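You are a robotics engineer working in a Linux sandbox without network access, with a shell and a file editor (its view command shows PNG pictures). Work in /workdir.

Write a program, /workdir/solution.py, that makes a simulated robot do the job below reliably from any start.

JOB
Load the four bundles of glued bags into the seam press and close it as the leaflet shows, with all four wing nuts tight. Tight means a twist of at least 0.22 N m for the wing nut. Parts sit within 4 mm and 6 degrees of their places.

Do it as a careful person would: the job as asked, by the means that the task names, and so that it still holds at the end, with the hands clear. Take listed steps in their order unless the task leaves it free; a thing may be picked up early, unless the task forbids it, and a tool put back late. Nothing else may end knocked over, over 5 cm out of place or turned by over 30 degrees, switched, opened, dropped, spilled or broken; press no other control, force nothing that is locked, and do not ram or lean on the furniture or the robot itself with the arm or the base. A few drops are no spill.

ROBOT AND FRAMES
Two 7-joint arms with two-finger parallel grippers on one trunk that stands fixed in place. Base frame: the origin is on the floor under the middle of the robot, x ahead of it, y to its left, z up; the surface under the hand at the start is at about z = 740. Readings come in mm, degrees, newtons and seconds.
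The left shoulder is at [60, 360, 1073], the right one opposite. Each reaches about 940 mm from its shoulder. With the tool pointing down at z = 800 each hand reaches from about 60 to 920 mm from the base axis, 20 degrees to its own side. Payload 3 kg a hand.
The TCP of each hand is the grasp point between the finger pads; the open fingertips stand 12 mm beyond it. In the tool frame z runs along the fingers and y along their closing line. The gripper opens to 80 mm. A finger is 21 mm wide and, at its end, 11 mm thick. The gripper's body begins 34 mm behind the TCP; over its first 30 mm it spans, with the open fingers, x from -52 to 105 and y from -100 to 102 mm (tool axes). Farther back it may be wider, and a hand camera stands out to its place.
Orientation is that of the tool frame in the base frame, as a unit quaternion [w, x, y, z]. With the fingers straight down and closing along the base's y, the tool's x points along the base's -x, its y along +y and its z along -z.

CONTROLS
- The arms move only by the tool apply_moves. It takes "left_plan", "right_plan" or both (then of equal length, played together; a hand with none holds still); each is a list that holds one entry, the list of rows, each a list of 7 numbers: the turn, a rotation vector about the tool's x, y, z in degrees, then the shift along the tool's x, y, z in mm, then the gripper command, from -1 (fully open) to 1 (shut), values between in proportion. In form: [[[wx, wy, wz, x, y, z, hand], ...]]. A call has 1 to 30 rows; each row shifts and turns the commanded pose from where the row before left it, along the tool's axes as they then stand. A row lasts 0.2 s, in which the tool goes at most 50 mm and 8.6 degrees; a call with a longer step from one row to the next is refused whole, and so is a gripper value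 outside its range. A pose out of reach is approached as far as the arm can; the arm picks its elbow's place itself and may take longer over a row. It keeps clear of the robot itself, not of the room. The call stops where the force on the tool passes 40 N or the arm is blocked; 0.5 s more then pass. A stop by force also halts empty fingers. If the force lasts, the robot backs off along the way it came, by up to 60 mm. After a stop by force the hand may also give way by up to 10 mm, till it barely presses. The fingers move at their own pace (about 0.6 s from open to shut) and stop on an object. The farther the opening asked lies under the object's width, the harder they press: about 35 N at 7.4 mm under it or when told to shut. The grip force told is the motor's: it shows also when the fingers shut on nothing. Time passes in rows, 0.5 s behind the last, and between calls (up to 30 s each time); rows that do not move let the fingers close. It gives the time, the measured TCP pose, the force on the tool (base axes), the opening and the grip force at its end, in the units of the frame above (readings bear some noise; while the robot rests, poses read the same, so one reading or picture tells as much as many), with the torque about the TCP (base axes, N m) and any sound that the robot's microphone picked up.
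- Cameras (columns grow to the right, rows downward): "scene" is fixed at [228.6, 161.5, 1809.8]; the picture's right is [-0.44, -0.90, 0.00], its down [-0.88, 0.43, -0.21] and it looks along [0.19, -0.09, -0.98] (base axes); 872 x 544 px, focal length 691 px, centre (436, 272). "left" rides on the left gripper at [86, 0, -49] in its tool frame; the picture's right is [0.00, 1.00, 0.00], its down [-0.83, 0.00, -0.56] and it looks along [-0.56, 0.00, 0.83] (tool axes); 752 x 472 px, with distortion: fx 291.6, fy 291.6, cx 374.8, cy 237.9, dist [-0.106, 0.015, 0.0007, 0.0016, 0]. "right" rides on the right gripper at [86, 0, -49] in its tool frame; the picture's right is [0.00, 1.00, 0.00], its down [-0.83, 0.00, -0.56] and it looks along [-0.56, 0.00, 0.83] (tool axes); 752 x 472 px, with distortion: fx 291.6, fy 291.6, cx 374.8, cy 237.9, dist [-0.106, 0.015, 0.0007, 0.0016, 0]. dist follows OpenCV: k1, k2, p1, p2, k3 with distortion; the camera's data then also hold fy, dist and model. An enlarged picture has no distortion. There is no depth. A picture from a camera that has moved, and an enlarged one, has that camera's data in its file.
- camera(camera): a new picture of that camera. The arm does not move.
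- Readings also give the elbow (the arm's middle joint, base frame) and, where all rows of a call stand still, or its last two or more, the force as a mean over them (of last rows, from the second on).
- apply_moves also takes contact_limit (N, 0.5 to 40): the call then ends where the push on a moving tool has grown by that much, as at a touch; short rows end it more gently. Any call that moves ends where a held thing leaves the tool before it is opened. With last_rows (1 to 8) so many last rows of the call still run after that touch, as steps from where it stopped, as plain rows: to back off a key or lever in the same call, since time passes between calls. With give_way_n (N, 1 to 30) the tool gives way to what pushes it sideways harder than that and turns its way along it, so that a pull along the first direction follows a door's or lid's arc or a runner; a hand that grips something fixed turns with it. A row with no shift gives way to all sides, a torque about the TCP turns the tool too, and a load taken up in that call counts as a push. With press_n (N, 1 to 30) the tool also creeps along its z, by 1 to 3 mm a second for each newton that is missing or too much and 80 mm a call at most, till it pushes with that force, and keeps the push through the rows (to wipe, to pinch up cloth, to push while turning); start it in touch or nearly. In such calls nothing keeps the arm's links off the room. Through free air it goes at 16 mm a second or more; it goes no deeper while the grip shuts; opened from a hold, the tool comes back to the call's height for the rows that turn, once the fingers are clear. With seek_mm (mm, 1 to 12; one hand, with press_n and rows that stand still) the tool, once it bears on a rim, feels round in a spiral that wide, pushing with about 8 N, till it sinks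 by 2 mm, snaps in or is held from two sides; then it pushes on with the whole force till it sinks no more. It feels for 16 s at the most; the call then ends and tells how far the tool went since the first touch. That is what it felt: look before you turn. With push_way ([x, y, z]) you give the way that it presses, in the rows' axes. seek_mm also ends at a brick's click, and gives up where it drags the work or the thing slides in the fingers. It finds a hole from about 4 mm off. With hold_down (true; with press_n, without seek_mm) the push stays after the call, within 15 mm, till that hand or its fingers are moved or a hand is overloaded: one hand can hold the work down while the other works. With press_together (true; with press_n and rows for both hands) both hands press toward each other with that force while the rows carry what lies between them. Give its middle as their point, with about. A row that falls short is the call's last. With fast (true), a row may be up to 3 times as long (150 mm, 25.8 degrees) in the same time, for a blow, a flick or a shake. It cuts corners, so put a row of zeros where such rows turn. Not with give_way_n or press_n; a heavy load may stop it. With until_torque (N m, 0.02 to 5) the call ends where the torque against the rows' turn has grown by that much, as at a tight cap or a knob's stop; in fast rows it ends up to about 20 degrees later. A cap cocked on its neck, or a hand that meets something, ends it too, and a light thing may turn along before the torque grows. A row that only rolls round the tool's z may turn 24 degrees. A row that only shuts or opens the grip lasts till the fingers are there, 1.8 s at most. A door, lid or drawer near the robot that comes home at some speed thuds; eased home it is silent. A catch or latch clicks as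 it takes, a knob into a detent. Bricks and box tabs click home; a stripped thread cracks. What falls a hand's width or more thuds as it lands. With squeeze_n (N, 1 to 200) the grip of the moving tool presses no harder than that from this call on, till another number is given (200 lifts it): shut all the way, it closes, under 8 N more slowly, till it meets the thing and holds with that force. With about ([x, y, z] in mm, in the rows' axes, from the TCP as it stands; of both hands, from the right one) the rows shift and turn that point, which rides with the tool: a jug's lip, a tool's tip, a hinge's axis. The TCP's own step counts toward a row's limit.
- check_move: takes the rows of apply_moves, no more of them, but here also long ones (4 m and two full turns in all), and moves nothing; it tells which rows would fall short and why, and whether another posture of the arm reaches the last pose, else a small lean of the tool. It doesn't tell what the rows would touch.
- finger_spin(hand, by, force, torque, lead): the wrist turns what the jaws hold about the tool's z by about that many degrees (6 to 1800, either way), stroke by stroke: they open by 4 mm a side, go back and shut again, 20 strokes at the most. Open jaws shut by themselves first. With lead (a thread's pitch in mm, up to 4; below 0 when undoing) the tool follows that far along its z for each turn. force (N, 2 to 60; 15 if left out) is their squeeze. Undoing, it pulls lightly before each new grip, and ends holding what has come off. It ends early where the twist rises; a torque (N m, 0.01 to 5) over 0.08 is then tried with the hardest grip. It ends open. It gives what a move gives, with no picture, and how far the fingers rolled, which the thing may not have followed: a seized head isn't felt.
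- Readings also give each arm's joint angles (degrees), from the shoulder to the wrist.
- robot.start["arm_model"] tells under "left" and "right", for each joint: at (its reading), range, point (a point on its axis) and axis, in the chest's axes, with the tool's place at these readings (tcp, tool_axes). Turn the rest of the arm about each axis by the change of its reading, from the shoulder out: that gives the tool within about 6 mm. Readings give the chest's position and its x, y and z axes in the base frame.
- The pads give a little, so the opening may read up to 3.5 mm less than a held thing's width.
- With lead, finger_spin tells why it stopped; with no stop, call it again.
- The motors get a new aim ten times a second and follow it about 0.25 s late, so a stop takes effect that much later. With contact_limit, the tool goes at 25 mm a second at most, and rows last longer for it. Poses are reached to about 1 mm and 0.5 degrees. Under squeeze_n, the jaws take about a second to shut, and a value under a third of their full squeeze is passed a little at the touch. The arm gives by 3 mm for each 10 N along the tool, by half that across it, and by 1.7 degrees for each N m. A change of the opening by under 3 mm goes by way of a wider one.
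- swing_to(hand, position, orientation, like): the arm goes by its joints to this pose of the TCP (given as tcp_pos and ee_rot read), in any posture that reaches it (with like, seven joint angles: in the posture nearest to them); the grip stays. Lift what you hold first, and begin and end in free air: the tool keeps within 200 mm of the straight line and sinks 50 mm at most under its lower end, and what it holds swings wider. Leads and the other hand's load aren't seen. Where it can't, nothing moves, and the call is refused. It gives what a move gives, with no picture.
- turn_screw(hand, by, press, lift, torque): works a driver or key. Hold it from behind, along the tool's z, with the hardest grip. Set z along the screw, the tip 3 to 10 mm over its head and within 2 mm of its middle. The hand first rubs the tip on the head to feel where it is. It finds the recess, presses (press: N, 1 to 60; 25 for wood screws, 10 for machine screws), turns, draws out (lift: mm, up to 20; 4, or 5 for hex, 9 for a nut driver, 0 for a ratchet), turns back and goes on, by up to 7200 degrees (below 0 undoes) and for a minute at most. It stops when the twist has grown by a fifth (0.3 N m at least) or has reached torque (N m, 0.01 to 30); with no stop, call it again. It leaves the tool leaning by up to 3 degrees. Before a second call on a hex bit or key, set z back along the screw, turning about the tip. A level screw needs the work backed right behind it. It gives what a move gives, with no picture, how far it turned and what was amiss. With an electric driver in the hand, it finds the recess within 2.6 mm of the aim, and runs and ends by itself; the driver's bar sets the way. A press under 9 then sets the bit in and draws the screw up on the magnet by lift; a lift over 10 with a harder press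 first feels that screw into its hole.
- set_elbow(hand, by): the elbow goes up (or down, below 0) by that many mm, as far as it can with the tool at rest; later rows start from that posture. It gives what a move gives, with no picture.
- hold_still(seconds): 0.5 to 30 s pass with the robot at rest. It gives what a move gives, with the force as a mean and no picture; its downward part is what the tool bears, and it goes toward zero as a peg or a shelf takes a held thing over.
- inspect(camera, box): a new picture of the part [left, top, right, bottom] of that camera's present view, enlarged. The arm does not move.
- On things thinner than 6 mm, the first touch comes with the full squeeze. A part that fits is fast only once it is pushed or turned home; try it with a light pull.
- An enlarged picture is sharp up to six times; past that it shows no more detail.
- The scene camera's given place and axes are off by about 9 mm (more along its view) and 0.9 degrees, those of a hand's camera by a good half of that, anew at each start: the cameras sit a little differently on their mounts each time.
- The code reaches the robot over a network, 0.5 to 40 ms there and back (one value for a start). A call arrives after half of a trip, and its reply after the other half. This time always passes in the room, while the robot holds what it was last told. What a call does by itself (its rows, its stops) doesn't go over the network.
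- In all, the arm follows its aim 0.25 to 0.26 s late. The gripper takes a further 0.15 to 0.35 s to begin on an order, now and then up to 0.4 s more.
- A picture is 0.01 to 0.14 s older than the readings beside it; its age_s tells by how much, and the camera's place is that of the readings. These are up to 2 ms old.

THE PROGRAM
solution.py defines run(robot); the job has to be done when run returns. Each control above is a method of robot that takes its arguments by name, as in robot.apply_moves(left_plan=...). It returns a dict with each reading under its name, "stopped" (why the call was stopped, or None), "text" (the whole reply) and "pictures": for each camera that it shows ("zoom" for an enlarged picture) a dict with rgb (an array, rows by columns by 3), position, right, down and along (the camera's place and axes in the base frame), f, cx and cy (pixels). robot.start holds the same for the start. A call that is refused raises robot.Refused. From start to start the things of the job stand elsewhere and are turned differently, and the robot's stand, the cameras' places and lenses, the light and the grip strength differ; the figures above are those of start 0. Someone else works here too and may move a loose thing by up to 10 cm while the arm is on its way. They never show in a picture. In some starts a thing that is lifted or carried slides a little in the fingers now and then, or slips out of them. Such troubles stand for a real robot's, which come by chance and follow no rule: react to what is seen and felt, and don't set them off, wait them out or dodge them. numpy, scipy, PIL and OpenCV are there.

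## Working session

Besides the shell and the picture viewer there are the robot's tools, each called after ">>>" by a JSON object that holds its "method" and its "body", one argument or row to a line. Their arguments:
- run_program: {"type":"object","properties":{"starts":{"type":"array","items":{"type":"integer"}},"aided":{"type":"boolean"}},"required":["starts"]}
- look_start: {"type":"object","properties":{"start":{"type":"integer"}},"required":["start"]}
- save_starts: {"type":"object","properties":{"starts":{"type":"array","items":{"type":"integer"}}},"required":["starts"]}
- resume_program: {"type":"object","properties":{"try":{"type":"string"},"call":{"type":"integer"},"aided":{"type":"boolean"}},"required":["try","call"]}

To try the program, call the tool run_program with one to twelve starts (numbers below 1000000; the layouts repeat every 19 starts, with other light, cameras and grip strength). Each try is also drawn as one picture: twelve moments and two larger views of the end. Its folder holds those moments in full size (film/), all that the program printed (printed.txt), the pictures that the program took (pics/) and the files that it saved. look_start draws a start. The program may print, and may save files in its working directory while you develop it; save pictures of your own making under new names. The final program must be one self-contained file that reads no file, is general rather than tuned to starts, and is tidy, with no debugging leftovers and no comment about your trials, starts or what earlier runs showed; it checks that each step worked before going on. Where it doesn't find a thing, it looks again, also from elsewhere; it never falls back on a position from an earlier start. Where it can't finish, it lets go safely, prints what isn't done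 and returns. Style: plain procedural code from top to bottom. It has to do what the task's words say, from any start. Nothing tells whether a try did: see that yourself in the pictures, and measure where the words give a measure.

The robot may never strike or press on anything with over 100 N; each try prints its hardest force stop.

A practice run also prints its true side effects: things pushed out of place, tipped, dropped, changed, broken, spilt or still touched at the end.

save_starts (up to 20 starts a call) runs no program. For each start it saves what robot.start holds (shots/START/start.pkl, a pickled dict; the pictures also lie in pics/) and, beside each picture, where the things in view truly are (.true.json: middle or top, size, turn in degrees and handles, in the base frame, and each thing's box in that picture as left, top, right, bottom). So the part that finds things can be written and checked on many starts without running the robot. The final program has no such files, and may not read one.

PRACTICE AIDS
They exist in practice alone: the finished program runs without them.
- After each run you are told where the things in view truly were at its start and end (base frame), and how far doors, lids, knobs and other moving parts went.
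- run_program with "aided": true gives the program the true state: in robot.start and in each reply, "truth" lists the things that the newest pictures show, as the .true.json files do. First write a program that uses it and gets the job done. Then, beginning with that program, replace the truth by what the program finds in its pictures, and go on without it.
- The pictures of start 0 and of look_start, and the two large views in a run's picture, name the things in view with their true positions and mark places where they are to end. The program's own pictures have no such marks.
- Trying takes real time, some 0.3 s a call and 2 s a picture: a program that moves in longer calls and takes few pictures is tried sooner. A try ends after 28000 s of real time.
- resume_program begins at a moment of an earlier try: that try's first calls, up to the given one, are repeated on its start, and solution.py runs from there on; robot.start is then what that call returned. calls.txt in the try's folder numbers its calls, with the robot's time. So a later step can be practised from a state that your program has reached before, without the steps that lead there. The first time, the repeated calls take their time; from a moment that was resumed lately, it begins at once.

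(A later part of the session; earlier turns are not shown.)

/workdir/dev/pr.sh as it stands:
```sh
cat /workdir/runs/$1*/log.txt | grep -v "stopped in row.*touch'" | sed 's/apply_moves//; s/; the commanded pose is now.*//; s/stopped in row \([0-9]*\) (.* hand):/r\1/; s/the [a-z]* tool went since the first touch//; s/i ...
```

>>> {"method": "run_program", "body": {
  "starts": [59,61,63,64,67,68,69,71,72,75,76,79]
}}

```text
start 59: the program ran to its end; ended at 1890 s after 947 calls; force stops 0; side effects: none; picture: runs/047_start59/film.png
truly, at the start (base frame, mm): press bed middle [328.0, 54.0, 794.0], turned -90.0 degrees; glued sleeve bundle middle [284.0, -248.0, 749.0], turned -93.0 degrees; glued sleeve bundle middle [360.0, -235.0, 749.0], turned -90.0 degrees; thin middle board middle [332.0, 327.0, 748.0], turned -95.0 degrees; glued sleeve bundle middle [482.0, -237.0, 749.0], turned -64.0 degrees; glued sleeve bundle middle [591.0, -284.0, 749.0], turned -89.0 degrees; green top board middle [519.0, 373.0, 756.0], turned 89.0 degrees; clamp bar middle [452.0, 39.0, 746.0], turned 3.0 degrees; clamp bar middle [561.0, 23.0, 746.0], turned -10.0 degrees; thick washer middle [216.0, 158.0, 744.0], turned -106.0 degrees; thick washer middle [607.0, 132.0, 744.0], turned -57.0 degrees; thick washer middle [317.0, -127.0, 744.0], turned 11.0 degrees; thick washer middle [377.0, -116.0, 744.0], turned 3.0 degrees; wing nut middle [502.0, 87.0, 751.0], turned 88.0 degrees; wing nut middle [582.0, -165.0, 751.0], turned -38.0 degrees; wing nut middle [465.0, 190.0, 751.0], turned 37.0 degrees
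truly, at the end (base frame, mm): press bed middle [325.0, 55.0, 794.0], turned -92.0 degrees; thin middle board middle [324.0, 55.0, 790.0], turned -92.0 degrees; green top board middle [324.0, 57.0, 822.0], turned 88.0 degrees; clamp bar middle [329.0, 156.0, 824.0], turned 89.0 degrees; clamp bar middle [322.0, -44.0, 824.0], turned -92.0 degrees; thick washer middle [266.0, -43.0, 834.0], turned -6.0 degrees; thick washer middle [384.0, 154.0, 834.0], turned -69.0 degrees; thick washer middle [272.0, 157.0, 834.0], turned 1.0 degrees; thick washer middle [378.0, -46.0, 834.0], turned 5.0 degrees; wing nut middle [272.0, 157.0, 850.0], turned -170.0 degrees; wing nut middle [377.0, -47.0, 850.0], turned 64.0 degrees; wing nut middle [265.0, -43.0, 850.0], turned -139.0 degrees; wing nut middle [384.0, 153.0, 850.0], turned -156.0 degrees
The clamp bar is not where it was seen; looking again.
real 2251 MB 240 cpu 114
The press is loaded and closed, and all four wing nuts are tight.

start 61: the program ran to its end; ended at 2009 s after 1029 calls; force stops 0; side effects: none; picture: runs/047_start61/film.png
truly, at the start (base frame, mm): press bed middle [383.0, -10.0, 794.0], turned -90.0 degrees; glued sleeve bundle middle [303.0, -358.0, 749.0], turned -98.0 degrees; glued sleeve bundle middle [419.0, -329.0, 749.0], turned -96.0 degrees; thin middle board middle [371.0, 311.0, 748.0], turned -79.0 degrees; glued sleeve bundle middle [510.0, -278.0, 749.0], turned -88.0 degrees; glued sleeve bundle middle [602.0, -297.0, 749.0], turned -90.0 degrees; green top board middle [657.0, 359.0, 756.0], turned -38.0 degrees; clamp bar middle [522.0, 85.0, 746.0], turned -3.0 degrees; clamp bar middle [568.0, -10.0, 746.0], turned 0.0 degrees; thick washer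 middle [636.0, 11.0, 744.0], turned 175.0 degrees; thick washer middle [267.0, -28.0, 744.0], turned -52.0 degrees; thick washer middle [643.0, -30.0, 744.0], turned 83.0 degrees; thick washer middle [571.0, 163.0, 744.0], turned -147.0 degrees; wing nut middle [503.0, -77.0, 751.0], turned 109.0 degrees; wing nut middle [635.0, 72.0, 751.0], turned 177.0 degrees; wing nut middle [617.0, -166.0, 751.0], turned -104.0 degrees
truly, at the end (base frame, mm): press bed middle [380.0, -10.0, 794.0], turned -91.0 degrees; thin middle board middle [381.0, -9.0, 790.0], turned -90.0 degrees; green top board middle [380.0, -10.0, 822.0], turned -90.0 degrees; clamp bar middle [380.0, -110.0, 824.0], turned -90.0 degrees; clamp bar middle [380.0, 90.0, 824.0], turned 90.0 degrees; thick washer middle [324.0, 90.0, 834.0], turned 180.0 degrees; thick washer middle [436.0, 89.0, 834.0], turned -92.0 degrees; thick washer middle [323.0, -109.0, 834.0], turned 88.0 degrees; thick washer middle [435.0, -110.0, 834.0], turned -148.0 degrees; wing nut middle [325.0, 90.0, 850.0], turned -81.0 degrees; wing nut middle [435.0, -111.0, 850.0], turned -18.0 degrees; wing nut middle [323.0, -110.0, 850.0], turned 16.0 degrees; wing nut middle [437.0, 89.0, 850.0], turned -103.0 degrees
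The clamp bar slipped out of the fingers; looking again.
The bundle slipped out of the fingers; looking again.
The bundle is out of reach for this grip; looking again.
The clamp bar slipped out of the fingers; looking again.
real 2421 MB 240 cpu 126
The press is loaded and closed, and all four wing nuts are tight.

start 63: the program ran to its end; ended at 1822 s after 917 calls; force stops 0; side effects: none; picture: runs/047_start63/film.png
truly, at the start (base frame, mm): press bed middle [386.0, -1.0, 794.0], turned -82.0 degrees; glued sleeve bundle middle [312.0, -284.0, 749.0], turned -78.0 degrees; glued sleeve bundle middle [414.0, -403.0, 749.0], turned -98.0 degrees; thin middle board middle [365.0, 311.0, 748.0], turned -90.0 degrees; glued sleeve bundle middle [511.0, -312.0, 749.0], turned 92.0 degrees; glued sleeve bundle middle [584.0, -285.0, 749.0], turned -90.0 degrees; green top board middle [537.0, 310.0, 756.0], turned -90.0 degrees; clamp bar middle [514.0, -31.0, 746.0], turned -1.0 degrees; clamp bar middle [563.0, -58.0, 746.0], turned 177.0 degrees; thick washer middle [540.0, 143.0, 744.0], turned 159.0 degrees; thick washer middle [692.0, 207.0, 744.0], turned 149.0 degrees; thick washer middle [520.0, -195.0, 744.0], turned -33.0 degrees; thick washer middle [573.0, -174.0, 744.0], turned -13.0 degrees; wing nut middle [655.0, -78.0, 751.0], turned -70.0 degrees; wing nut middle [630.0, 141.0, 751.0], turned -17.0 degrees; wing nut middle [625.0, 39.0, 751.0], turned -78.0 degrees
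truly, at the end (base frame, mm): press bed middle [384.0, -4.0, 794.0], turned -84.0 degrees; thin middle board middle [385.0, -4.0, 790.0], turned -84.0 degrees; green top board middle [385.0, -3.0, 821.0], turned -84.0 degrees; clamp bar middle [395.0, -102.0, 823.0], turned -84.0 degrees; clamp bar middle [376.0, 97.0, 823.0], turned -84.0 degrees; thick washer middle [338.0, -108.0, 834.0], turned 157.0 degrees; thick washer middle [431.0, 101.0, 834.0], turned 152.0 degrees; thick washer middle [320.0, 90.0, 834.0], turned -34.0 degrees; thick washer middle [450.0, -97.0, 833.0], turned -19.0 degrees; wing nut middle [319.0, 90.0, 850.0], turned 125.0 degrees; wing nut middle [430.0, 101.0, 849.0], turned -57.0 degrees; wing nut middle [338.0, -109.0, 849.0], turned -64.0 degrees; wing nut middle [450.0, -98.0, 849.0], turned -34.0 degrees
The wing nut slipped out of the fingers; looking again.
real 2371 MB 239 cpu 105
The press is loaded and closed, and all four wing nuts are tight.

start 64: the program ran to its end; ended at 2685 s after 1446 calls; force stops 0; side effects: none; picture: runs/047_start64/film.png
truly, at the start (base frame, mm): press bed middle [375.0, -56.0, 794.0], turned 92.0 degrees; glued sleeve bundle middle [300.0, -286.0, 749.0], turned -91.0 degrees; glued sleeve bundle middle [403.0, -298.0, 749.0], turned -97.0 degrees; thin middle board middle [342.0, 316.0, 748.0], turned -91.0 degrees; glued sleeve bundle middle [493.0, -302.0, 749.0], turned -96.0 degrees; glued sleeve bundle middle [594.0, -291.0, 749.0], turned -93.0 degrees; green top board middle [561.0, 314.0, 756.0], turned -93.0 degrees; clamp bar middle [514.0, -67.0, 746.0], turned -7.0 degrees; clamp bar middle [569.0, -14.0, 746.0], turned 4.0 degrees; thick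 washer middle [629.0, -56.0, 744.0], turned -106.0 degrees; thick washer middle [581.0, -151.0, 744.0], turned -62.0 degrees; thick washer middle [263.0, -91.0, 744.0], turned 4.0 degrees; thick washer middle [651.0, -108.0, 744.0], turned -165.0 degrees; wing nut middle [595.0, 124.0, 751.0], turned 57.0 degrees; wing nut middle [671.0, -244.0, 751.0], turned -63.0 degrees; wing nut middle [765.0, -261.0, 751.0], turned -16.0 degrees
truly, at the end (base frame, mm): press bed middle [373.0, -55.0, 794.0], turned 93.0 degrees; thin middle board middle [372.0, -57.0, 790.0], turned -87.0 degrees; green top board middle [372.0, -55.0, 822.0], turned -87.0 degrees; clamp bar middle [377.0, -155.0, 824.0], turned -87.0 degrees; clamp bar middle [369.0, 44.0, 824.0], turned -88.0 degrees; thick washer middle [312.0, 41.0, 834.0], turned -89.0 degrees; thick washer middle [433.0, -153.0, 834.0], turned -57.0 degrees; thick washer middle [322.0, -157.0, 834.0], turned -46.0 degrees; thick washer middle [423.0, 47.0, 834.0], turned -126.0 degrees; wing nut middle [312.0, 42.0, 850.0], turned 130.0 degrees; wing nut middle [424.0, 47.0, 850.0], turned 66.0 degrees; wing nut middle [321.0, -158.0, 850.0], turned 130.0 degrees; wing nut middle [433.0, -153.0, 850.0], turned 132.0 degrees
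The wing nut slipped out of the fingers; looking again.
The wing nut slipped out of the fingers; looking again.
real 3185 MB 239 cpu 398
The press is loaded and closed, and all four wing nuts are tight.

start 67: the program ran to its end; ended at 2254 s after 1110 calls; force stops 0; side effects: none; picture: runs/047_start67/film.png
truly, at the start (base frame, mm): press bed middle [393.0, -3.0, 794.0], turned -92.0 degrees; glued sleeve bundle middle [323.0, -263.0, 749.0], turned -93.0 degrees; glued sleeve bundle middle [422.0, -325.0, 749.0], turned -87.0 degrees; thin middle board middle [381.0, 311.0, 748.0], turned -90.0 degrees; glued sleeve bundle middle [500.0, -282.0, 749.0], turned -89.0 degrees; glued sleeve bundle middle [724.0, -347.0, 749.0], turned 64.0 degrees; green top board middle [561.0, 317.0, 756.0], turned 95.0 degrees; clamp bar middle [523.0, 0.0, 746.0], turned -1.0 degrees; clamp bar middle [569.0, -36.0, 746.0], turned -2.0 degrees; thick washer middle [271.0, 118.0, 744.0], turned -177.0 degrees; thick washer middle [629.0, 48.0, 744.0], turned -142.0 degrees; thick washer middle [399.0, -191.0, 744.0], turned 17.0 degrees; thick washer middle [524.0, -116.0, 744.0], turned 88.0 degrees; wing nut middle [606.0, 107.0, 751.0], turned -137.0 degrees; wing nut middle [633.0, 1.0, 751.0], turned 159.0 degrees; wing nut middle [598.0, -198.0, 751.0], turned 125.0 degrees
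truly, at the end (base frame, mm): press bed middle [392.0, -3.0, 794.0], turned -92.0 degrees; thin middle board middle [393.0, -2.0, 790.0], turned -92.0 degrees; green top board middle [393.0, -1.0, 822.0], turned 88.0 degrees; clamp bar middle [389.0, -102.0, 824.0], turned -92.0 degrees; clamp bar middle [396.0, 97.0, 824.0], turned 88.0 degrees; thick washer middle [452.0, 95.0, 834.0], turned 123.0 degrees; thick washer middle [446.0, -103.0, 834.0], turned -130.0 degrees; thick washer middle [334.0, -100.0, 834.0], turned 20.0 degrees; thick washer middle [340.0, 99.0, 834.0], turned 104.0 degrees; wing nut middle [339.0, 99.0, 850.0], turned 5.0 degrees; wing nut middle [451.0, 96.0, 850.0], turned -174.0 degrees; wing nut middle [445.0, -104.0, 850.0], turned -115.0 degrees; wing nut middle [333.0, -101.0, 850.0], turned 146.0 degrees
The wing nut slipped out of the fingers; looking again.
The bundle slipped out of the fingers; looking again.
The top board slipped out of the fingers; looking again.
The washer is not where it was seen; looking again.
The wing nut slipped out of the fingers; looking again.
real 2797 MB 240 cpu 139
The press is loaded and closed, and all four wing nuts are tight.

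start 68: the program ran to its end; ended at 2469 s after 1332 calls; force stops 0; side effects: none; picture: runs/047_start68/film.png
truly, at the start (base frame, mm): press bed middle [421.0, 129.0, 794.0], turned -90.0 degrees; glued sleeve bundle middle [355.0, -132.0, 749.0], turned -98.0 degrees; glued sleeve bundle middle [462.0, -266.0, 749.0], turned 88.0 degrees; thin middle board middle [412.0, 434.0, 748.0], turned -92.0 degrees; glued sleeve bundle middle [548.0, -128.0, 749.0], turned -87.0 degrees; glued sleeve bundle middle [636.0, -232.0, 749.0], turned 92.0 degrees; green top board middle [596.0, 434.0, 756.0], turned -89.0 degrees; clamp bar middle [551.0, 127.0, 746.0], turned -6.0 degrees; clamp bar middle [622.0, 103.0, 746.0], turned -15.0 degrees; thick washer middle [599.0, 271.0, 744.0], turned 42.0 degrees; thick washer middle [538.0, 276.0, 744.0], turned 129.0 degrees; thick washer middle [712.0, -27.0, 744.0], turned -101.0 degrees; thick washer middle [473.0, -98.0, 744.0], turned -170.0 degrees; wing nut middle [707.0, 244.0, 751.0], turned -160.0 degrees; wing nut middle [653.0, 250.0, 751.0], turned 86.0 degrees; wing nut middle [698.0, 86.0, 751.0], turned 46.0 degrees
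truly, at the end (base frame, mm): press bed middle [416.0, 132.0, 794.0], turned -91.0 degrees; thin middle board middle [418.0, 134.0, 790.0], turned -91.0 degrees; green top board middle [418.0, 134.0, 822.0], turned 89.0 degrees; clamp bar middle [418.0, 232.0, 824.0], turned 89.0 degrees; clamp bar middle [415.0, 33.0, 824.0], turned -91.0 degrees; thick washer middle [358.0, 34.0, 834.0], turned 36.0 degrees; thick washer middle [363.0, 233.0, 834.0], turned 121.0 degrees; thick washer middle [475.0, 231.0, 834.0], turned -82.0 degrees; thick washer middle [470.0, 32.0, 834.0], turned -168.0 degrees; wing nut middle [358.0, 34.0, 850.0], turned -147.0 degrees; wing nut middle [363.0, 234.0, 850.0], turned -178.0 degrees; wing nut middle [475.0, 231.0, 850.0], turned 79.0 degrees; wing nut middle [470.0, 31.0, 850.0], turned -105.0 degrees
The clamp bar is not where it was seen; looking again.
The bundle slipped out of the fingers; looking again.
The top board was not put in: the press is not where it was seen; looking again.
The top board was not put in: the press is not where it was seen; looking again.
The top board was not put in: the press is not where it was seen; looking again.
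The top board slipped out of the fingers; looking again.
The top board was not put in: the press is not where it was seen; looking again.
The top board was not put in: the press is not where it was seen; looking again.
The top board was not put in: the press is not where it was seen; looking again.
The top board slipped out of the fingers; looking again.
The top board was not put in: the press is not where it was seen; looking again.
The top board was not put in: the press is not where it was seen; looking again.
real 2954 MB 239 cpu 227
The press is loaded and closed, and all four wing nuts are tight.

start 69: the program ran to its end; ended at 1904 s after 948 calls; force stops 0; side effects: none; picture: runs/047_start69/film.png
truly, at the start (base frame, mm): press bed middle [446.0, 43.0, 794.0], turned -90.0 degrees; glued sleeve bundle middle [352.0, -196.0, 749.0], turned -89.0 degrees; glued sleeve bundle middle [466.0, -219.0, 749.0], turned -91.0 degrees; thin middle board middle [412.0, 316.0, 748.0], turned -86.0 degrees; glued sleeve bundle middle [544.0, -198.0, 749.0], turned -91.0 degrees; glued sleeve bundle middle [676.0, -165.0, 749.0], turned -177.0 degrees; green top board middle [620.0, 402.0, 756.0], turned -80.0 degrees; clamp bar middle [567.0, 95.0, 746.0], turned 8.0 degrees; clamp bar middle [622.0, 134.0, 746.0], turned 3.0 degrees; thick washer middle [335.0, 95.0, 744.0], turned -98.0 degrees; thick washer middle [698.0, 65.0, 744.0], turned 54.0 degrees; thick washer middle [652.0, -273.0, 744.0], turned -7.0 degrees; thick washer middle [643.0, -28.0, 744.0], turned -93.0 degrees; wing nut middle [657.0, -79.0, 751.0], turned 11.0 degrees; wing nut middle [686.0, 213.0, 751.0], turned -58.0 degrees; wing nut middle [732.0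, -292.0, 751.0], turned -78.0 degrees
truly, at the end (base frame, mm): press bed middle [447.0, 42.0, 794.0], turned -92.0 degrees; thin middle board middle [448.0, 41.0, 790.0], turned -92.0 degrees; glued sleeve bundle middle [411.0, 42.0, 796.0], turned -92.0 degrees; glued sleeve bundle middle [484.0, 40.0, 796.0], turned -92.0 degrees; green top board middle [448.0, 41.0, 821.0], turned -92.0 degrees; clamp bar middle [451.0, 141.0, 823.0], turned 88.0 degrees; clamp bar middle [445.0, -57.0, 823.0], turned -92.0 degrees; thick washer middle [388.0, -56.0, 834.0], turned -153.0 degrees; thick washer middle [506.0, 139.0, 833.0], turned 37.0 degrees; thick washer middle [500.0, -59.0, 833.0], turned -13.0 degrees; thick washer middle [394.0, 144.0, 834.0], turned -90.0 degrees; wing nut middle [500.0, -60.0, 849.0], turned -71.0 degrees; wing nut middle [388.0, -57.0, 849.0], turned -64.0 degrees; wing nut middle [394.0, 143.0, 850.0], turned 122.0 degrees; wing nut middle [506.0, 140.0, 849.0], turned 78.0 degrees
The wing nut slipped out of the fingers; looking again.
real 2412 MB 240 cpu 114
The press is loaded and closed, and all four wing nuts are tight.

start 71: the program ran to its end; ended at 1974 s after 951 calls; force stops 0; side effects: none; picture: runs/047_start71/film.png
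truly, at the start (base frame, mm): press bed middle [383.0, 40.0, 794.0], turned -90.0 degrees; glued sleeve bundle middle [313.0, -238.0, 749.0], turned -91.0 degrees; glued sleeve bundle middle [397.0, -254.0, 749.0], turned -87.0 degrees; thin middle board middle [370.0, 314.0, 748.0], turned -86.0 degrees; glued sleeve bundle middle [497.0, -358.0, 749.0], turned -109.0 degrees; glued sleeve bundle middle [642.0, -317.0, 749.0], turned -111.0 degrees; green top board middle [617.0, 415.0, 756.0], turned 95.0 degrees; clamp bar middle [514.0, 17.0, 746.0], turned 11.0 degrees; clamp bar middle [599.0, 28.0, 746.0], turned -23.0 degrees; thick washer middle [550.0, -136.0, 744.0], turned -40.0 degrees; thick washer middle [270.0, 107.0, 744.0], turned -149.0 degrees; thick washer middle [275.0, -128.0, 744.0], turned -119.0 degrees; thick washer middle [453.0, -129.0, 744.0], turned -81.0 degrees; wing nut middle [617.0, 178.0, 751.0], turned -52.0 degrees; wing nut middle [553.0, 193.0, 751.0], turned -25.0 degrees; wing nut middle [679.0, 35.0, 751.0], turned -125.0 degrees
truly, at the end (base frame, mm): press bed middle [378.0, 37.0, 794.0], turned -91.0 degrees; thin middle board middle [377.0, 37.0, 790.0], turned -91.0 degrees; green top board middle [378.0, 37.0, 821.0], turned 89.0 degrees; clamp bar middle [377.0, -63.0, 823.0], turned -92.0 degrees; clamp bar middle [380.0, 137.0, 823.0], turned 89.0 degrees; thick washer middle [325.0, 138.0, 834.0], turned -36.0 degrees; thick washer middle [321.0, -62.0, 834.0], turned -155.0 degrees; thick washer middle [433.0, -63.0, 833.0], turned -119.0 degrees; thick washer middle [436.0, 135.0, 834.0], turned -81.0 degrees; wing nut middle [432.0, -64.0, 849.0], turned -41.0 degrees; wing nut middle [320.0, -62.0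, 849.0], turned -75.0 degrees; wing nut middle [436.0, 136.0, 849.0], turned -101.0 degrees; wing nut middle [324.0, 138.0, 850.0], turned -51.0 degrees
real 2393 MB 240 cpu 102
The press is loaded and closed, and all four wing nuts are tight.

start 72: the program ran to its end; ended at 2155 s after 1073 calls; force stops 0; side effects: none; picture: runs/047_start72/film.png
truly, at the start (base frame, mm): press bed middle [371.0, 55.0, 794.0], turned -92.0 degrees; glued sleeve bundle middle [336.0, -234.0, 749.0], turned -88.0 degrees; glued sleeve bundle middle [410.0, -235.0, 749.0], turned -90.0 degrees; thin middle board middle [361.0, 378.0, 748.0], turned -92.0 degrees; glued sleeve bundle middle [484.0, -268.0, 749.0], turned -91.0 degrees; glued sleeve bundle middle [636.0, -310.0, 749.0], turned -144.0 degrees; green top board middle [540.0, 321.0, 756.0], turned -90.0 degrees; clamp bar middle [520.0, -50.0, 746.0], turned -175.0 degrees; clamp bar middle [584.0, 25.0, 746.0], turned 7.0 degrees; thick washer middle [632.0, 90.0, 744.0], turned -93.0 degrees; thick washer middle [536.0, 135.0, 744.0], turned 18.0 degrees; thick washer middle [328.0, -122.0, 744.0], turned -100.0 degrees; thick washer middle [417.0, -124.0, 744.0], turned -68.0 degrees; wing nut middle [667.0, 153.0, 751.0], turned -90.0 degrees; wing nut middle [648.0, -84.0, 751.0], turned 54.0 degrees; wing nut middle [656.0, -202.0, 751.0], turned 145.0 degrees
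truly, at the end (base frame, mm): press bed middle [369.0, 55.0, 794.0], turned -92.0 degrees; thin middle board middle [368.0, 55.0, 790.0], turned -92.0 degrees; green top board middle [369.0, 57.0, 821.0], turned -92.0 degrees; clamp bar middle [365.0, -44.0, 823.0], turned 88.0 degrees; clamp bar middle [374.0, 156.0, 823.0], turned 88.0 degrees; thick washer middle [309.0, -42.0, 834.0], turned -109.0 degrees; thick washer middle [317.0, 158.0, 834.0], turned 9.0 degrees; thick washer middle [429.0, 152.0, 834.0], turned -127.0 degrees; thick washer middle [421.0, -46.0, 833.0], turned 48.0 degrees; wing nut middle [309.0, -43.0, 850.0], turned -131.0 degrees; wing nut middle [421.0, -47.0, 849.0], turned 142.0 degrees; wing nut middle [429.0, 153.0, 849.0], turned -106.0 degrees; wing nut middle [317.0, 157.0, 850.0], turned -49.0 degrees
The washer slipped out of the fingers; looking again.
The wing nut slipped out of the fingers; looking again.
real 2564 MB 239 cpu 129
The press is loaded and closed, and all four wing nuts are tight.

start 75: the program ran to its end; ended at 1765 s after 865 calls; force stops 0; side effects: none; picture: runs/047_start75/film.png
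truly, at the start (base frame, mm): press bed middle [371.0, -27.0, 794.0], turned 103.0 degrees; glued sleeve bundle middle [324.0, -269.0, 749.0], turned -95.0 degrees; glued sleeve bundle middle [421.0, -394.0, 749.0], turned -91.0 degrees; thin middle board middle [370.0, 287.0, 748.0], turned -87.0 degrees; glued sleeve bundle middle [507.0, -276.0, 749.0], turned -93.0 degrees; glued sleeve bundle middle [584.0, -285.0, 749.0], turned -90.0 degrees; green top board middle [554.0, 294.0, 756.0], turned -85.0 degrees; clamp bar middle [517.0, -6.0, 746.0], turned 173.0 degrees; clamp bar middle [574.0, -31.0, 746.0], turned -6.0 degrees; thick washer middle [517.0, 135.0, 744.0], turned -100.0 degrees; thick washer middle [664.0, -72.0, 744.0], turned -74.0 degrees; thick washer middle [567.0, -152.0, 744.0], turned 72.0 degrees; thick washer middle [526.0, -145.0, 744.0], turned 180.0 degrees; wing nut middle [637.0, 99.0, 751.0], turned 142.0 degrees; wing nut middle [371.0, 138.0, 751.0], turned 8.0 degrees; wing nut middle [567.0, 124.0, 751.0], turned -54.0 degrees
truly, at the end (base frame, mm): press bed middle [370.0, -29.0, 794.0], turned 102.0 degrees; thin middle board middle [370.0, -29.0, 790.0], turned -78.0 degrees; green top board middle [371.0, -29.0, 822.0], turned -78.0 degrees; clamp bar middle [391.0, -125.0, 824.0], turned 102.0 degrees; clamp bar middle [349.0, 69.0, 824.0], turned -78.0 degrees; thick washer middle [336.0, -138.0, 834.0], turned -95.0 degrees; thick washer middle [404.0, 80.0, 834.0], turned -42.0 degrees; thick washer middle [445.0, -114.0, 834.0], turned 72.0 degrees; thick washer middle [294.0, 58.0, 834.0], turned -175.0 degrees; wing nut middle [404.0, 81.0, 850.0], turned 174.0 degrees; wing nut middle [294.0, 58.0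, 850.0], turned 10.0 degrees; wing nut middle [445.0, -115.0, 850.0], turned 42.0 degrees; wing nut middle [336.0, -138.0, 850.0], turned -137.0 degrees
real 2140 MB 240 cpu 93
The press is loaded and closed, and all four wing nuts are tight.

start 76: the program ran to its end; ended at 2032 s after 987 calls; force stops 0; side effects: none; picture: runs/047_start76/film.png
truly, at the start (base frame, mm): press bed middle [400.0, 74.0, 794.0], turned -89.0 degrees; glued sleeve bundle middle [327.0, -224.0, 749.0], turned 99.0 degrees; glued sleeve bundle middle [410.0, -185.0, 749.0], turned -90.0 degrees; thin middle board middle [352.0, 367.0, 748.0], turned -91.0 degrees; glued sleeve bundle middle [482.0, -154.0, 749.0], turned -90.0 degrees; glued sleeve bundle middle [576.0, -181.0, 749.0], turned -90.0 degrees; green top board middle [562.0, 428.0, 756.0], turned -98.0 degrees; clamp bar middle [513.0, 90.0, 746.0], turned 0.0 degrees; clamp bar middle [586.0, -10.0, 746.0], turned 21.0 degrees; thick washer middle [655.0, 36.0, 744.0], turned -62.0 degrees; thick washer middle [630.0, 178.0, 744.0], turned -171.0 degrees; thick washer middle [289.0, -89.0, 744.0], turned -67.0 degrees; thick washer middle [662.0, 231.0, 744.0], turned 87.0 degrees; wing nut middle [531.0, 228.0, 751.0], turned 117.0 degrees; wing nut middle [572.0, 157.0, 751.0], turned 147.0 degrees; wing nut middle [269.0, 88.0, 751.0], turned 80.0 degrees
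truly, at the end (base frame, mm): press bed middle [399.0, 70.0, 794.0], turned -89.0 degrees; thin middle board middle [400.0, 70.0, 790.0], turned -89.0 degrees; green top board middle [400.0, 71.0, 821.0], turned -90.0 degrees; clamp bar middle [398.0, 170.0, 823.0], turned 90.0 degrees; clamp bar middle [401.0, -29.0, 823.0], turned 90.0 degrees; thick washer middle [345.0, -30.0, 834.0], turned -88.0 degrees; thick washer middle [457.0, -28.0, 833.0], turned -179.0 degrees; thick washer middle [343.0, 170.0, 834.0], turned -73.0 degrees; thick washer middle [454.0, 171.0, 833.0], turned 87.0 degrees; wing nut middle [342.0, 170.0, 850.0], turned -55.0 degrees; wing nut middle [454.0, 171.0, 849.0], turned 46.0 degrees; wing nut middle [345.0, -30.0, 850.0], turned 154.0 degrees; wing nut middle [456.0, -29.0, 849.0], turned 133.0 degrees
The bundle slipped out of the fingers; looking again.
The bundle slipped out of the fingers; looking again.
real 2577 MB 240 cpu 221
The press is loaded and closed, and all four wing nuts are tight.

start 79: the program ran to its end; ended at 1863 s after 916 calls; force stops 0; side effects: none; picture: runs/047_start79/film.png
truly, at the start (base frame, mm): press bed middle [380.0, -28.0, 794.0], turned -88.0 degrees; glued sleeve bundle middle [312.0, -281.0, 749.0], turned 100.0 degrees; glued sleeve bundle middle [409.0, -350.0, 749.0], turned 91.0 degrees; thin middle board middle [357.0, 266.0, 748.0], turned -95.0 degrees; glued sleeve bundle middle [502.0, -273.0, 749.0], turned -97.0 degrees; glued sleeve bundle middle [623.0, -283.0, 749.0], turned -92.0 degrees; green top board middle [540.0, 314.0, 756.0], turned -92.0 degrees; clamp bar middle [500.0, 36.0, 746.0], turned -5.0 degrees; clamp bar middle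 [562.0, -18.0, 746.0], turned 8.0 degrees; thick washer middle [266.0, -42.0, 744.0], turned 87.0 degrees; thick washer middle [677.0, 150.0, 744.0], turned 160.0 degrees; thick washer middle [660.0, 85.0, 744.0], turned 136.0 degrees; thick washer middle [614.0, -90.0, 744.0], turned 104.0 degrees; wing nut middle [576.0, 121.0, 751.0], turned -20.0 degrees; wing nut middle [515.0, 152.0, 751.0], turned -46.0 degrees; wing nut middle [585.0, -155.0, 751.0], turned 101.0 degrees
truly, at the end (base frame, mm): press bed middle [378.0, -27.0, 794.0], turned -89.0 degrees; thin middle board middle [379.0, -26.0, 790.0], turned -89.0 degrees; green top board middle [379.0, -27.0, 821.0], turned -89.0 degrees; clamp bar middle [381.0, -126.0, 823.0], turned -89.0 degrees; clamp bar middle [377.0, 74.0, 823.0], turned -89.0 degrees; thick washer middle [321.0, 72.0, 834.0], turned 126.0 degrees; thick washer middle [433.0, 74.0, 834.0], turned 156.0 degrees; thick washer middle [324.0, -127.0, 834.0], turned 125.0 degrees; thick washer middle [436.0, -125.0, 833.0], turned 98.0 degrees; wing nut middle [320.0, 72.0, 850.0], turned 39.0 degrees; wing nut middle [324.0, -128.0, 849.0], turned -77.0 degrees; wing nut middle [436.0, -126.0, 849.0], turned 144.0 degrees; wing nut middle [432.0, 74.0, 849.0], turned -105.0 degrees
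The bundle slipped out of the fingers; looking again.
real 2322 MB 240 cpu 98
The press is loaded and closed, and all four wing nuts are tight.
```

```bash
cd /workdir/dev; ls; wc -l p*.py; bash pr.sh 047_start68 200 | head -150
```

```text
a.txt
an1.py
an2.py
an3.py
an4.py
an5.py
b.txt
base.py
build.py
candsa.pkl
candsb.pkl
col.py
cst.py
dbg.py
dims.py
e1.py
e2.py
e3.py
e4.py
e5.py
e6.py
e7.py
e8.py
e9.py
ed.py
fit.py
gaps.py
gaps2.py
kin.py
lay.py
layouts.pkl
leaf.py
nutfit.py
old
p1_geom.py
p2_arm.py
p3_aid.py
p3_find.py
p4_plan.py
p5_job.py
pr.sh
show.py
stop.py
t1.py
t10.py
t11.py
t12.py
t13.py
t14.py
t15.py
t16.py
t2.py
t3.py
t4.py
t44.py
t45.py
t46.py
t47.py
t5.py
t6.py
t7.py
t8.py
t9.py
tf2.py
tfind.py
tplan.py
tsurv.py
x1.py
x10.py
x11.py
x12.py
x13.py
x2.py
x3.py
x4.py
x5.py
x6.py
x7.py
x8.py
x9.py
  345 p1_geom.py
  151 p2_arm.py
   24 p3_aid.py
  415 p3_find.py
  222 p4_plan.py
  662 p5_job.py
 1819 total
[8 12s] spot bed [0.94] [422.24 126.29 731.66] 0.63
[11 16s] cal [ 2.23 -1.44 -1.18 0.15 0.19 -0.33] 0.97
[14 19s] cal [ 1.05 -4.23 0.07 0.2 -0.07 -0.56] 0.95
[17 24s] cal [-3.13 1.47 1.26 0.19 -0.31 -0.42] 0.93
[20 27s] cal [ 0.56 7.44 1.22 -0.02 -0.21 -0.44] 0.97
[23 32s] cal [ 0.51 1.25 0.38 0.37 -0.16 -0.3 ] 0.97
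[23 32s] mount left [ -0.73 -2.62 -9.13 -0.21 0.25 -0.16 421.1 128.8 739.37 89.97] 0.84
[28 43s] cal [-4.65 -6.83 1.04 -0.19 -0.33 0.16] 0.94
[31 47s] cal [-1.21 -3.43 2.87 0.07 -0.38 0.23] 0.91
[34 51s] cal [ 4.06 -3.95 3.94 0.29 -0.16 0.12] 0.94
[37 55s] cal [6.54 1.91 3.17 0.19 0.06 0.07] 0.93
[40 59s] cal [ 4.11 -4.91 2.17 0.27 -0.17 -0.01] 0.93
[40 59s] mount right [ 5.7 -4.42 0.06 0.12 -0.34 0.07 420.62 129.36 740.25 89.89] 0.59
[46 69s] press left [ 0.8 0.2 -0.58 0.11 0.01 0.08] 0.9
[49 69s] spot leaflet [1.0] [767.74 69.05 741.75] 60.04
[50 69s] spot top board [0.97] [595.08 433.27 744.46] 0.19
[51 69s] spot middle board [1.0] [411.72 435.45 739.24] 0.22
[52 69s] spot clamp bar [1.0] [550.82 127.68 738.72] 0.23
[53 69s] spot clamp bar [1.0] [621.4 103.35 738.18] 0.24
[54 69s] spot bundle [0.99] [ 546.65 -126.61 740.68] 0.14
[55 69s] spot bundle [1.0] [ 354.02 -131.23 740.12] 0.14
[56 69s] spot bundle [0.69] [366.58 -42.73 740.56] 0.16
[57 69s] spot bundle [0.27] [529.64 42.17 740.38] 0.03
[58 69s] spot wing nut [0.92, 0.3] [627.76 -84.52 740.1 ] 0.43
[59 69s] spot wing nut [0.87, 0.29] [652.5 250.18 740.1 ] 0.56
[60 69s] spot wing nut [0.37, 0.3] [218.45 233.22 740.32] 0.35
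[61 69s] spot wing nut [0.2, 0.37] [272.89 248.29 739.87] 0.84
[62 69s] spot wing nut [0.53, 0.54] [517.22 -54.11 759.34] 0.66
[63 69s] spot wing nut [0.49, 0.47] [ 639.59 -151.04 739.81] 0.07
[64 69s] spot wing nut [0.24, 0.3] [ 389.4 -100.06 739.98] 0.19
[65 69s] spot wing nut [0.92, 0.33] [697.72 86.73 740.1 ] 0.36
[66 69s] spot wing nut [0.85, 0.35] [706.56 244.89 740.11] 0.85
[67 69s] spot washer [0.99, 0.12] [472.42 -96.88 739.8 ] 0.5
[68 69s] spot washer [0.97, 0.1] [598.76 271.98 739.45] 0.74
[69 69s] spot washer [0.98, 0.12] [537.84 276.61 739.61] 0.23
[70 69s] spot washer [0.31, 0.29] [470.14 46.26 847.03] 0.08
[71 69s] spot washer [0.28, 0.28] [469.86 39.07 847.29] 0.19
[72 69s] spot washer [0.28, 0.25] [366.3 48.76 848.6 ] 0.1
[73 69s] spot washer [0.25, 0.3] [365.93 47.95 846.88] 0.17
[74 69s] spot washer [0.97, 0.06] [711.82 -25.82 739.6 ] 0.65
[74 69s] survey left {'bundle': 3} 0
[80 89s] spot clamp bar [0.98] [622.92 102.29 738.1 ] 0.37
[81 89s] spot wing nut [0.91] [654.34 248.2 739.47] 0.1
[82 89s] spot wing nut [0.92] [708.25 243.02 739.53] 0.12
[83 89s] spot washer [0.98] [600.15 270.46 738.6 ] 0.47
[84 89s] spot washer [0.98] [539.33 274.95 738.58] 0.5
[85 89s] spot washer [0.99] [713.69 -27.54 739.21] 0.4
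[86 89s] spot bundle [0.98] [ 463.24 -266.53 741.4 ] 0.15
[87 89s] spot bundle [1.0] [ 636.32 -233.06 740.82] 0.3
[88 89s] spot bundle [0.99] [ 356.01 -133.33 740.06] 0.07
[88 89s] survey right {} 0
[88 89s] STEP 0
[88 89s] SHIFT to [560. 0. 754.] 0.0 part lean 0.0
[88 89s] FETCH washer left [539.33 274.95 738.58] rel [ 0. 0. 14.] 60.6 0.0 open 29.98 cost 0.7
[94 106s] press left [-0.03 -0.57 -0.15 0.05 0.03 0.1 ] 0.93
[94 106s] fit left top board [ 4.55 -0.15 -3.17 0.17 0.16 0.06] 0.89
[94 106s] fit left middle board [ 1.42 0.97 0.53 -0.03 -0.02 -0.1 ] 1.0
[94 106s] fit left washer [ 0.44 1.66 -0.22 0. -0. 0. ] 0.96
[95 106s] fit left washer [ 1.15 -1.03 -0.35 0.03 -0.03 0. ] 0.97
[95 106s] gap 7.5
[97 112s] fit left washer [-0.77 1.11 0.4 -0. -0. -0. ] 0.98
[99 117s] opening 20.7 [ 0.1 -0.1 -0.2 -0.03 0. 0. ]
[103 128s] left 2.2
[106 133s] FETCH bundle left [ 463.24 -266.53 741.4 ] rel [38. -0. 24.] 8.67 0.0 open 65 cost 0.62
[113 146s] fit left bundle [ 0.77 1.89 -2.36 -0. -0.09 -0.06] 1.0
[113 146s] gap 12.5
[115 151s] fit left bundle [-0.92 -0.69 0.71 0. 0. -0.02] 0.99
[117 156s] opening 53.9 [-0.4 0. 0. -0.02 -0.01 -0.04]
[121 165s] in hand [-0.03 0.12 0.25 0.02 0.18 -0.23] 0.95
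[121 165s] fit left bed [-0.32 -0.65 0.24 0.05 -0.05 -0.07] 0.9
[124 171s] left 4.67
[129 177s] fit left bed [-0.28 -0.12 -0.1 -0.01 -0.04 -0.08] 0.92
[129 177s] fit left bundle [ 0.27 0.3 0.11 0.03 -0.06 -0.13] 0.95
[129 177s] STEP 1
[129 177s] SHIFT to [ 417.51 -223.87 754.5 ] 0.0 part lean 0.0
[129 177s] FETCH clamp bar left [552.39 127.02 738.59] rel [-24. 0. 14.5] -23.28 0.0 open 33.11 cost 0.12
[136 187s] press left [-0.52 0.73 -0.2 0.01 -0.09 0.21] 0.94
[136 187s] fit left clamp bar [-0.5 1.09 0.26 -0.01 0. -0.18] 0.96
[136 187s] fit left clamp bar [-0.82 1.21 -0.35 -0. 0.02 -0.19] 1.0
[136 187s] gap 8.3
[138 193s] fit left clamp bar [-0.39 -2.23 0.05 0. -0. -1.23] 0.14
The clamp bar is not where it was seen; looking again.
[145 201s] press left [-0.34 0.74 -0.92 0.13 0.12 0.04] 0.91
[148 201s] spot clamp bar [0.06] [550.01 126.68 738.13] 0.07
[149 201s] spot bundle [0.99] [ 546.46 -127.9 740.09] 0.09
[150 201s] spot bundle [1.0] [ 353.93 -132.37 740.1 ] 0.1
[151 201s] spot clamp bar [1.0] [570.08 169.9 738.23] 0.18
[151 201s] survey left {} 0
[157 209s] spot clamp bar [0.9] [572.19 171.03 738.82] 0.11
[158 209s] spot clamp bar [0.95] [622.92 103.77 738.87] 0.11
[159 209s] spot bundle [0.9] [ 548.71 -127.55 740.83] 0.13
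[160 209s] spot wing nut [0.92] [654.27 250.2 740.27] 0.05
[161 209s] spot wing nut [0.9] [708.29 245.04 740.17] 0.18
[162 209s] spot washer [0.97] [600.23 272.63 739.09] 0.47
[162 209s] survey right {} 0
[162 209s] SHIFT to [ 417.73 -223.89 754.5 ] 0.0 part lean 0.0
[162 209s] FETCH clamp bar left [572.19 171.03 738.82] rel [-24. 0. 14.5] -27.78 0.0 open 34 cost 0.0
[168 225s] press left [0.66 0.82 0.4 0.06 0.03 0.07] 0.85
[168 225s] fit left clamp bar [-0.78 2.05 0.06 -0.01 0. -0.08] 0.97
[168 225s] fit left clamp bar [-0.56 2.14 -0.17 -0. 0.02 -0.06] 1.0
[168 225s] gap 10.5
[170 230s] fit left clamp bar [-1.39 -0.81 0.78 0. 0.02 -0.07] 0.99
[172 235s] opening 23.2 [ 0.4 0.4 -0.9 0. -0.01 -0.01]
[176 248s] left 6.2
[179 252s] FETCH bundle left [ 548.71 -127.55 740.83] rel [38. -0. 24.] 0.75 0.0 open 65 cost 0.62
[184 259s] fit left washer [ 1.1 -0.45 -0.2 -0. 0. 0. ] 0.99
[184 259s] fit left bundle [ 1.83 1.83 -0.2 -0.01 0. -0.1 ] 0.99
[184 259s] fit left bundle [ 0.38 1.26 -1.12 0. -0.05 -0.01] 1.0
[184 259s] gap 19.78
[186 264s] fit left bundle [-0.1 0.55 -0.78 -0. -0.01 -0.01] 1.0
[188 270s] opening 53.9 [ 0. 0.3 0. -0.05 0.02 0. ]
[192 278s] in hand [ 0.22 0.14 -0.6 -0.1 -0.38 -0.11] 0.98
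[192 278s] fit left bed [-0.77 -1.08 -0.17 -0.01 -0.02 0.12] 0.88
[195 284s] left 6.06
[200 290s] fit left bed [ 0.33 -1.74 -0.04 0. -0.03 -0.23] 0.93
[200 290s] fit left bundle [ 0.77 -1.09 -0.06 0.06 0.11 0. ] 0.95
[200 290s] STEP 2
[200 290s] FETCH middle board left [412.37 435.11 738.42] rel [ 0. 0. 19.5] -58.88 0.0 open 26 cost 0.1
[205 297s] fit left middle board [-0.53 0.27 1.09 -0.06 -0.09 -0.06] 0.99
[205 297s] gap 31.0
[207 302s] fit left middle board [-0.76 1.47 -0.36 -0.01 -0.07 -0.02] 0.96
[209 307s] opening 15.6 [ 0.6 -0.8 -0.5 -0.11 -0.07 0.04]
[211 310s] press right [ 1.24 1.06 -0.17 0.01 -0. -0.07] 0.94
[213 314s] in hand [-0.14 0.04 -0.03 0.08 -0.07 -0.01] 0.9
[215 316s] fit right middle board [ 0.4 -0.51 0.68 0.11 0.1 0.13] 0.95
[217 320s] hop [0. 0.] False -8.4 [-0.9 -0.5 -1.7 -0.02 -0.01 -0.01]
[219 326s] left 6.16
[224 332s] fit left middle board [ 0.87 -1.52 1.75 -0.14 -0.23 0.08] 0.99
[224 332s] press left [ 0.51 -1.58 1.22 0.01 -0.07 0.17] 0.82
[224 332s] STEP 3
[224 332s] FETCH bundle right [ 634.92 -230.08 740.39] rel [-8. 0. 24.] 34.89 0.0 open 65 cost 0.03
[231 343s] fit right bundle [-2.63 -0.69 0.09 -0.01 0.02 -0.12] 0.99
[231 343s] gap 46.47
[233 348s] fit right bundle [-0.03 0.43 -0.08 -0. -0. -0.07] 0.96
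[235 354s] opening 54.1 [ 0.1 -0.3 -1. -0.05 0.01 0.03]
[239 363s] in hand [-5.56 -0.46 -7.95 -0.26 12.64 -0.52] 0.66
[239 363s] fit right middle board [-0.25 0.72 0.79 -0. 0.01 -0.16] 0.93
[241 370s] * ['r5 the held thing left the tool
The bundle slipped out of the fingers; looking again.
[250 383s] press left [ 0.24 -0.51 -0.29 0.03 -0.01 -0.09] 0.72
[252 383s] survey left {} 0
[258 390s] spot clamp bar [0.95] [623.68 103.28 739.38] 0.14
[259 390s] spot wing nut [0.91] [655.79 249.7 740.71] 0.03
[260 390s] spot wing nut [0.91] [709.71 244.45 740.54] 0.29
[261 390s] spot washer [0.96] [601.8 272.38 739.71] 0.52
[262 390s] spot washer [0.98] [562.29 0.9 739.95] 0.42
[263 390s] spot bundle [0.75] [389.65 129.24 797.77] 0.57
[264 390s] spot bundle [0.34] [ 332.02 -516.14 740.07] 0.07
[265 390s] spot bundle [0.35] [ 686.99 -520.03 740.58] 0.21
[267 390s] spot bundle [1.0] [388.84 126.63 793.82] 0.65
```

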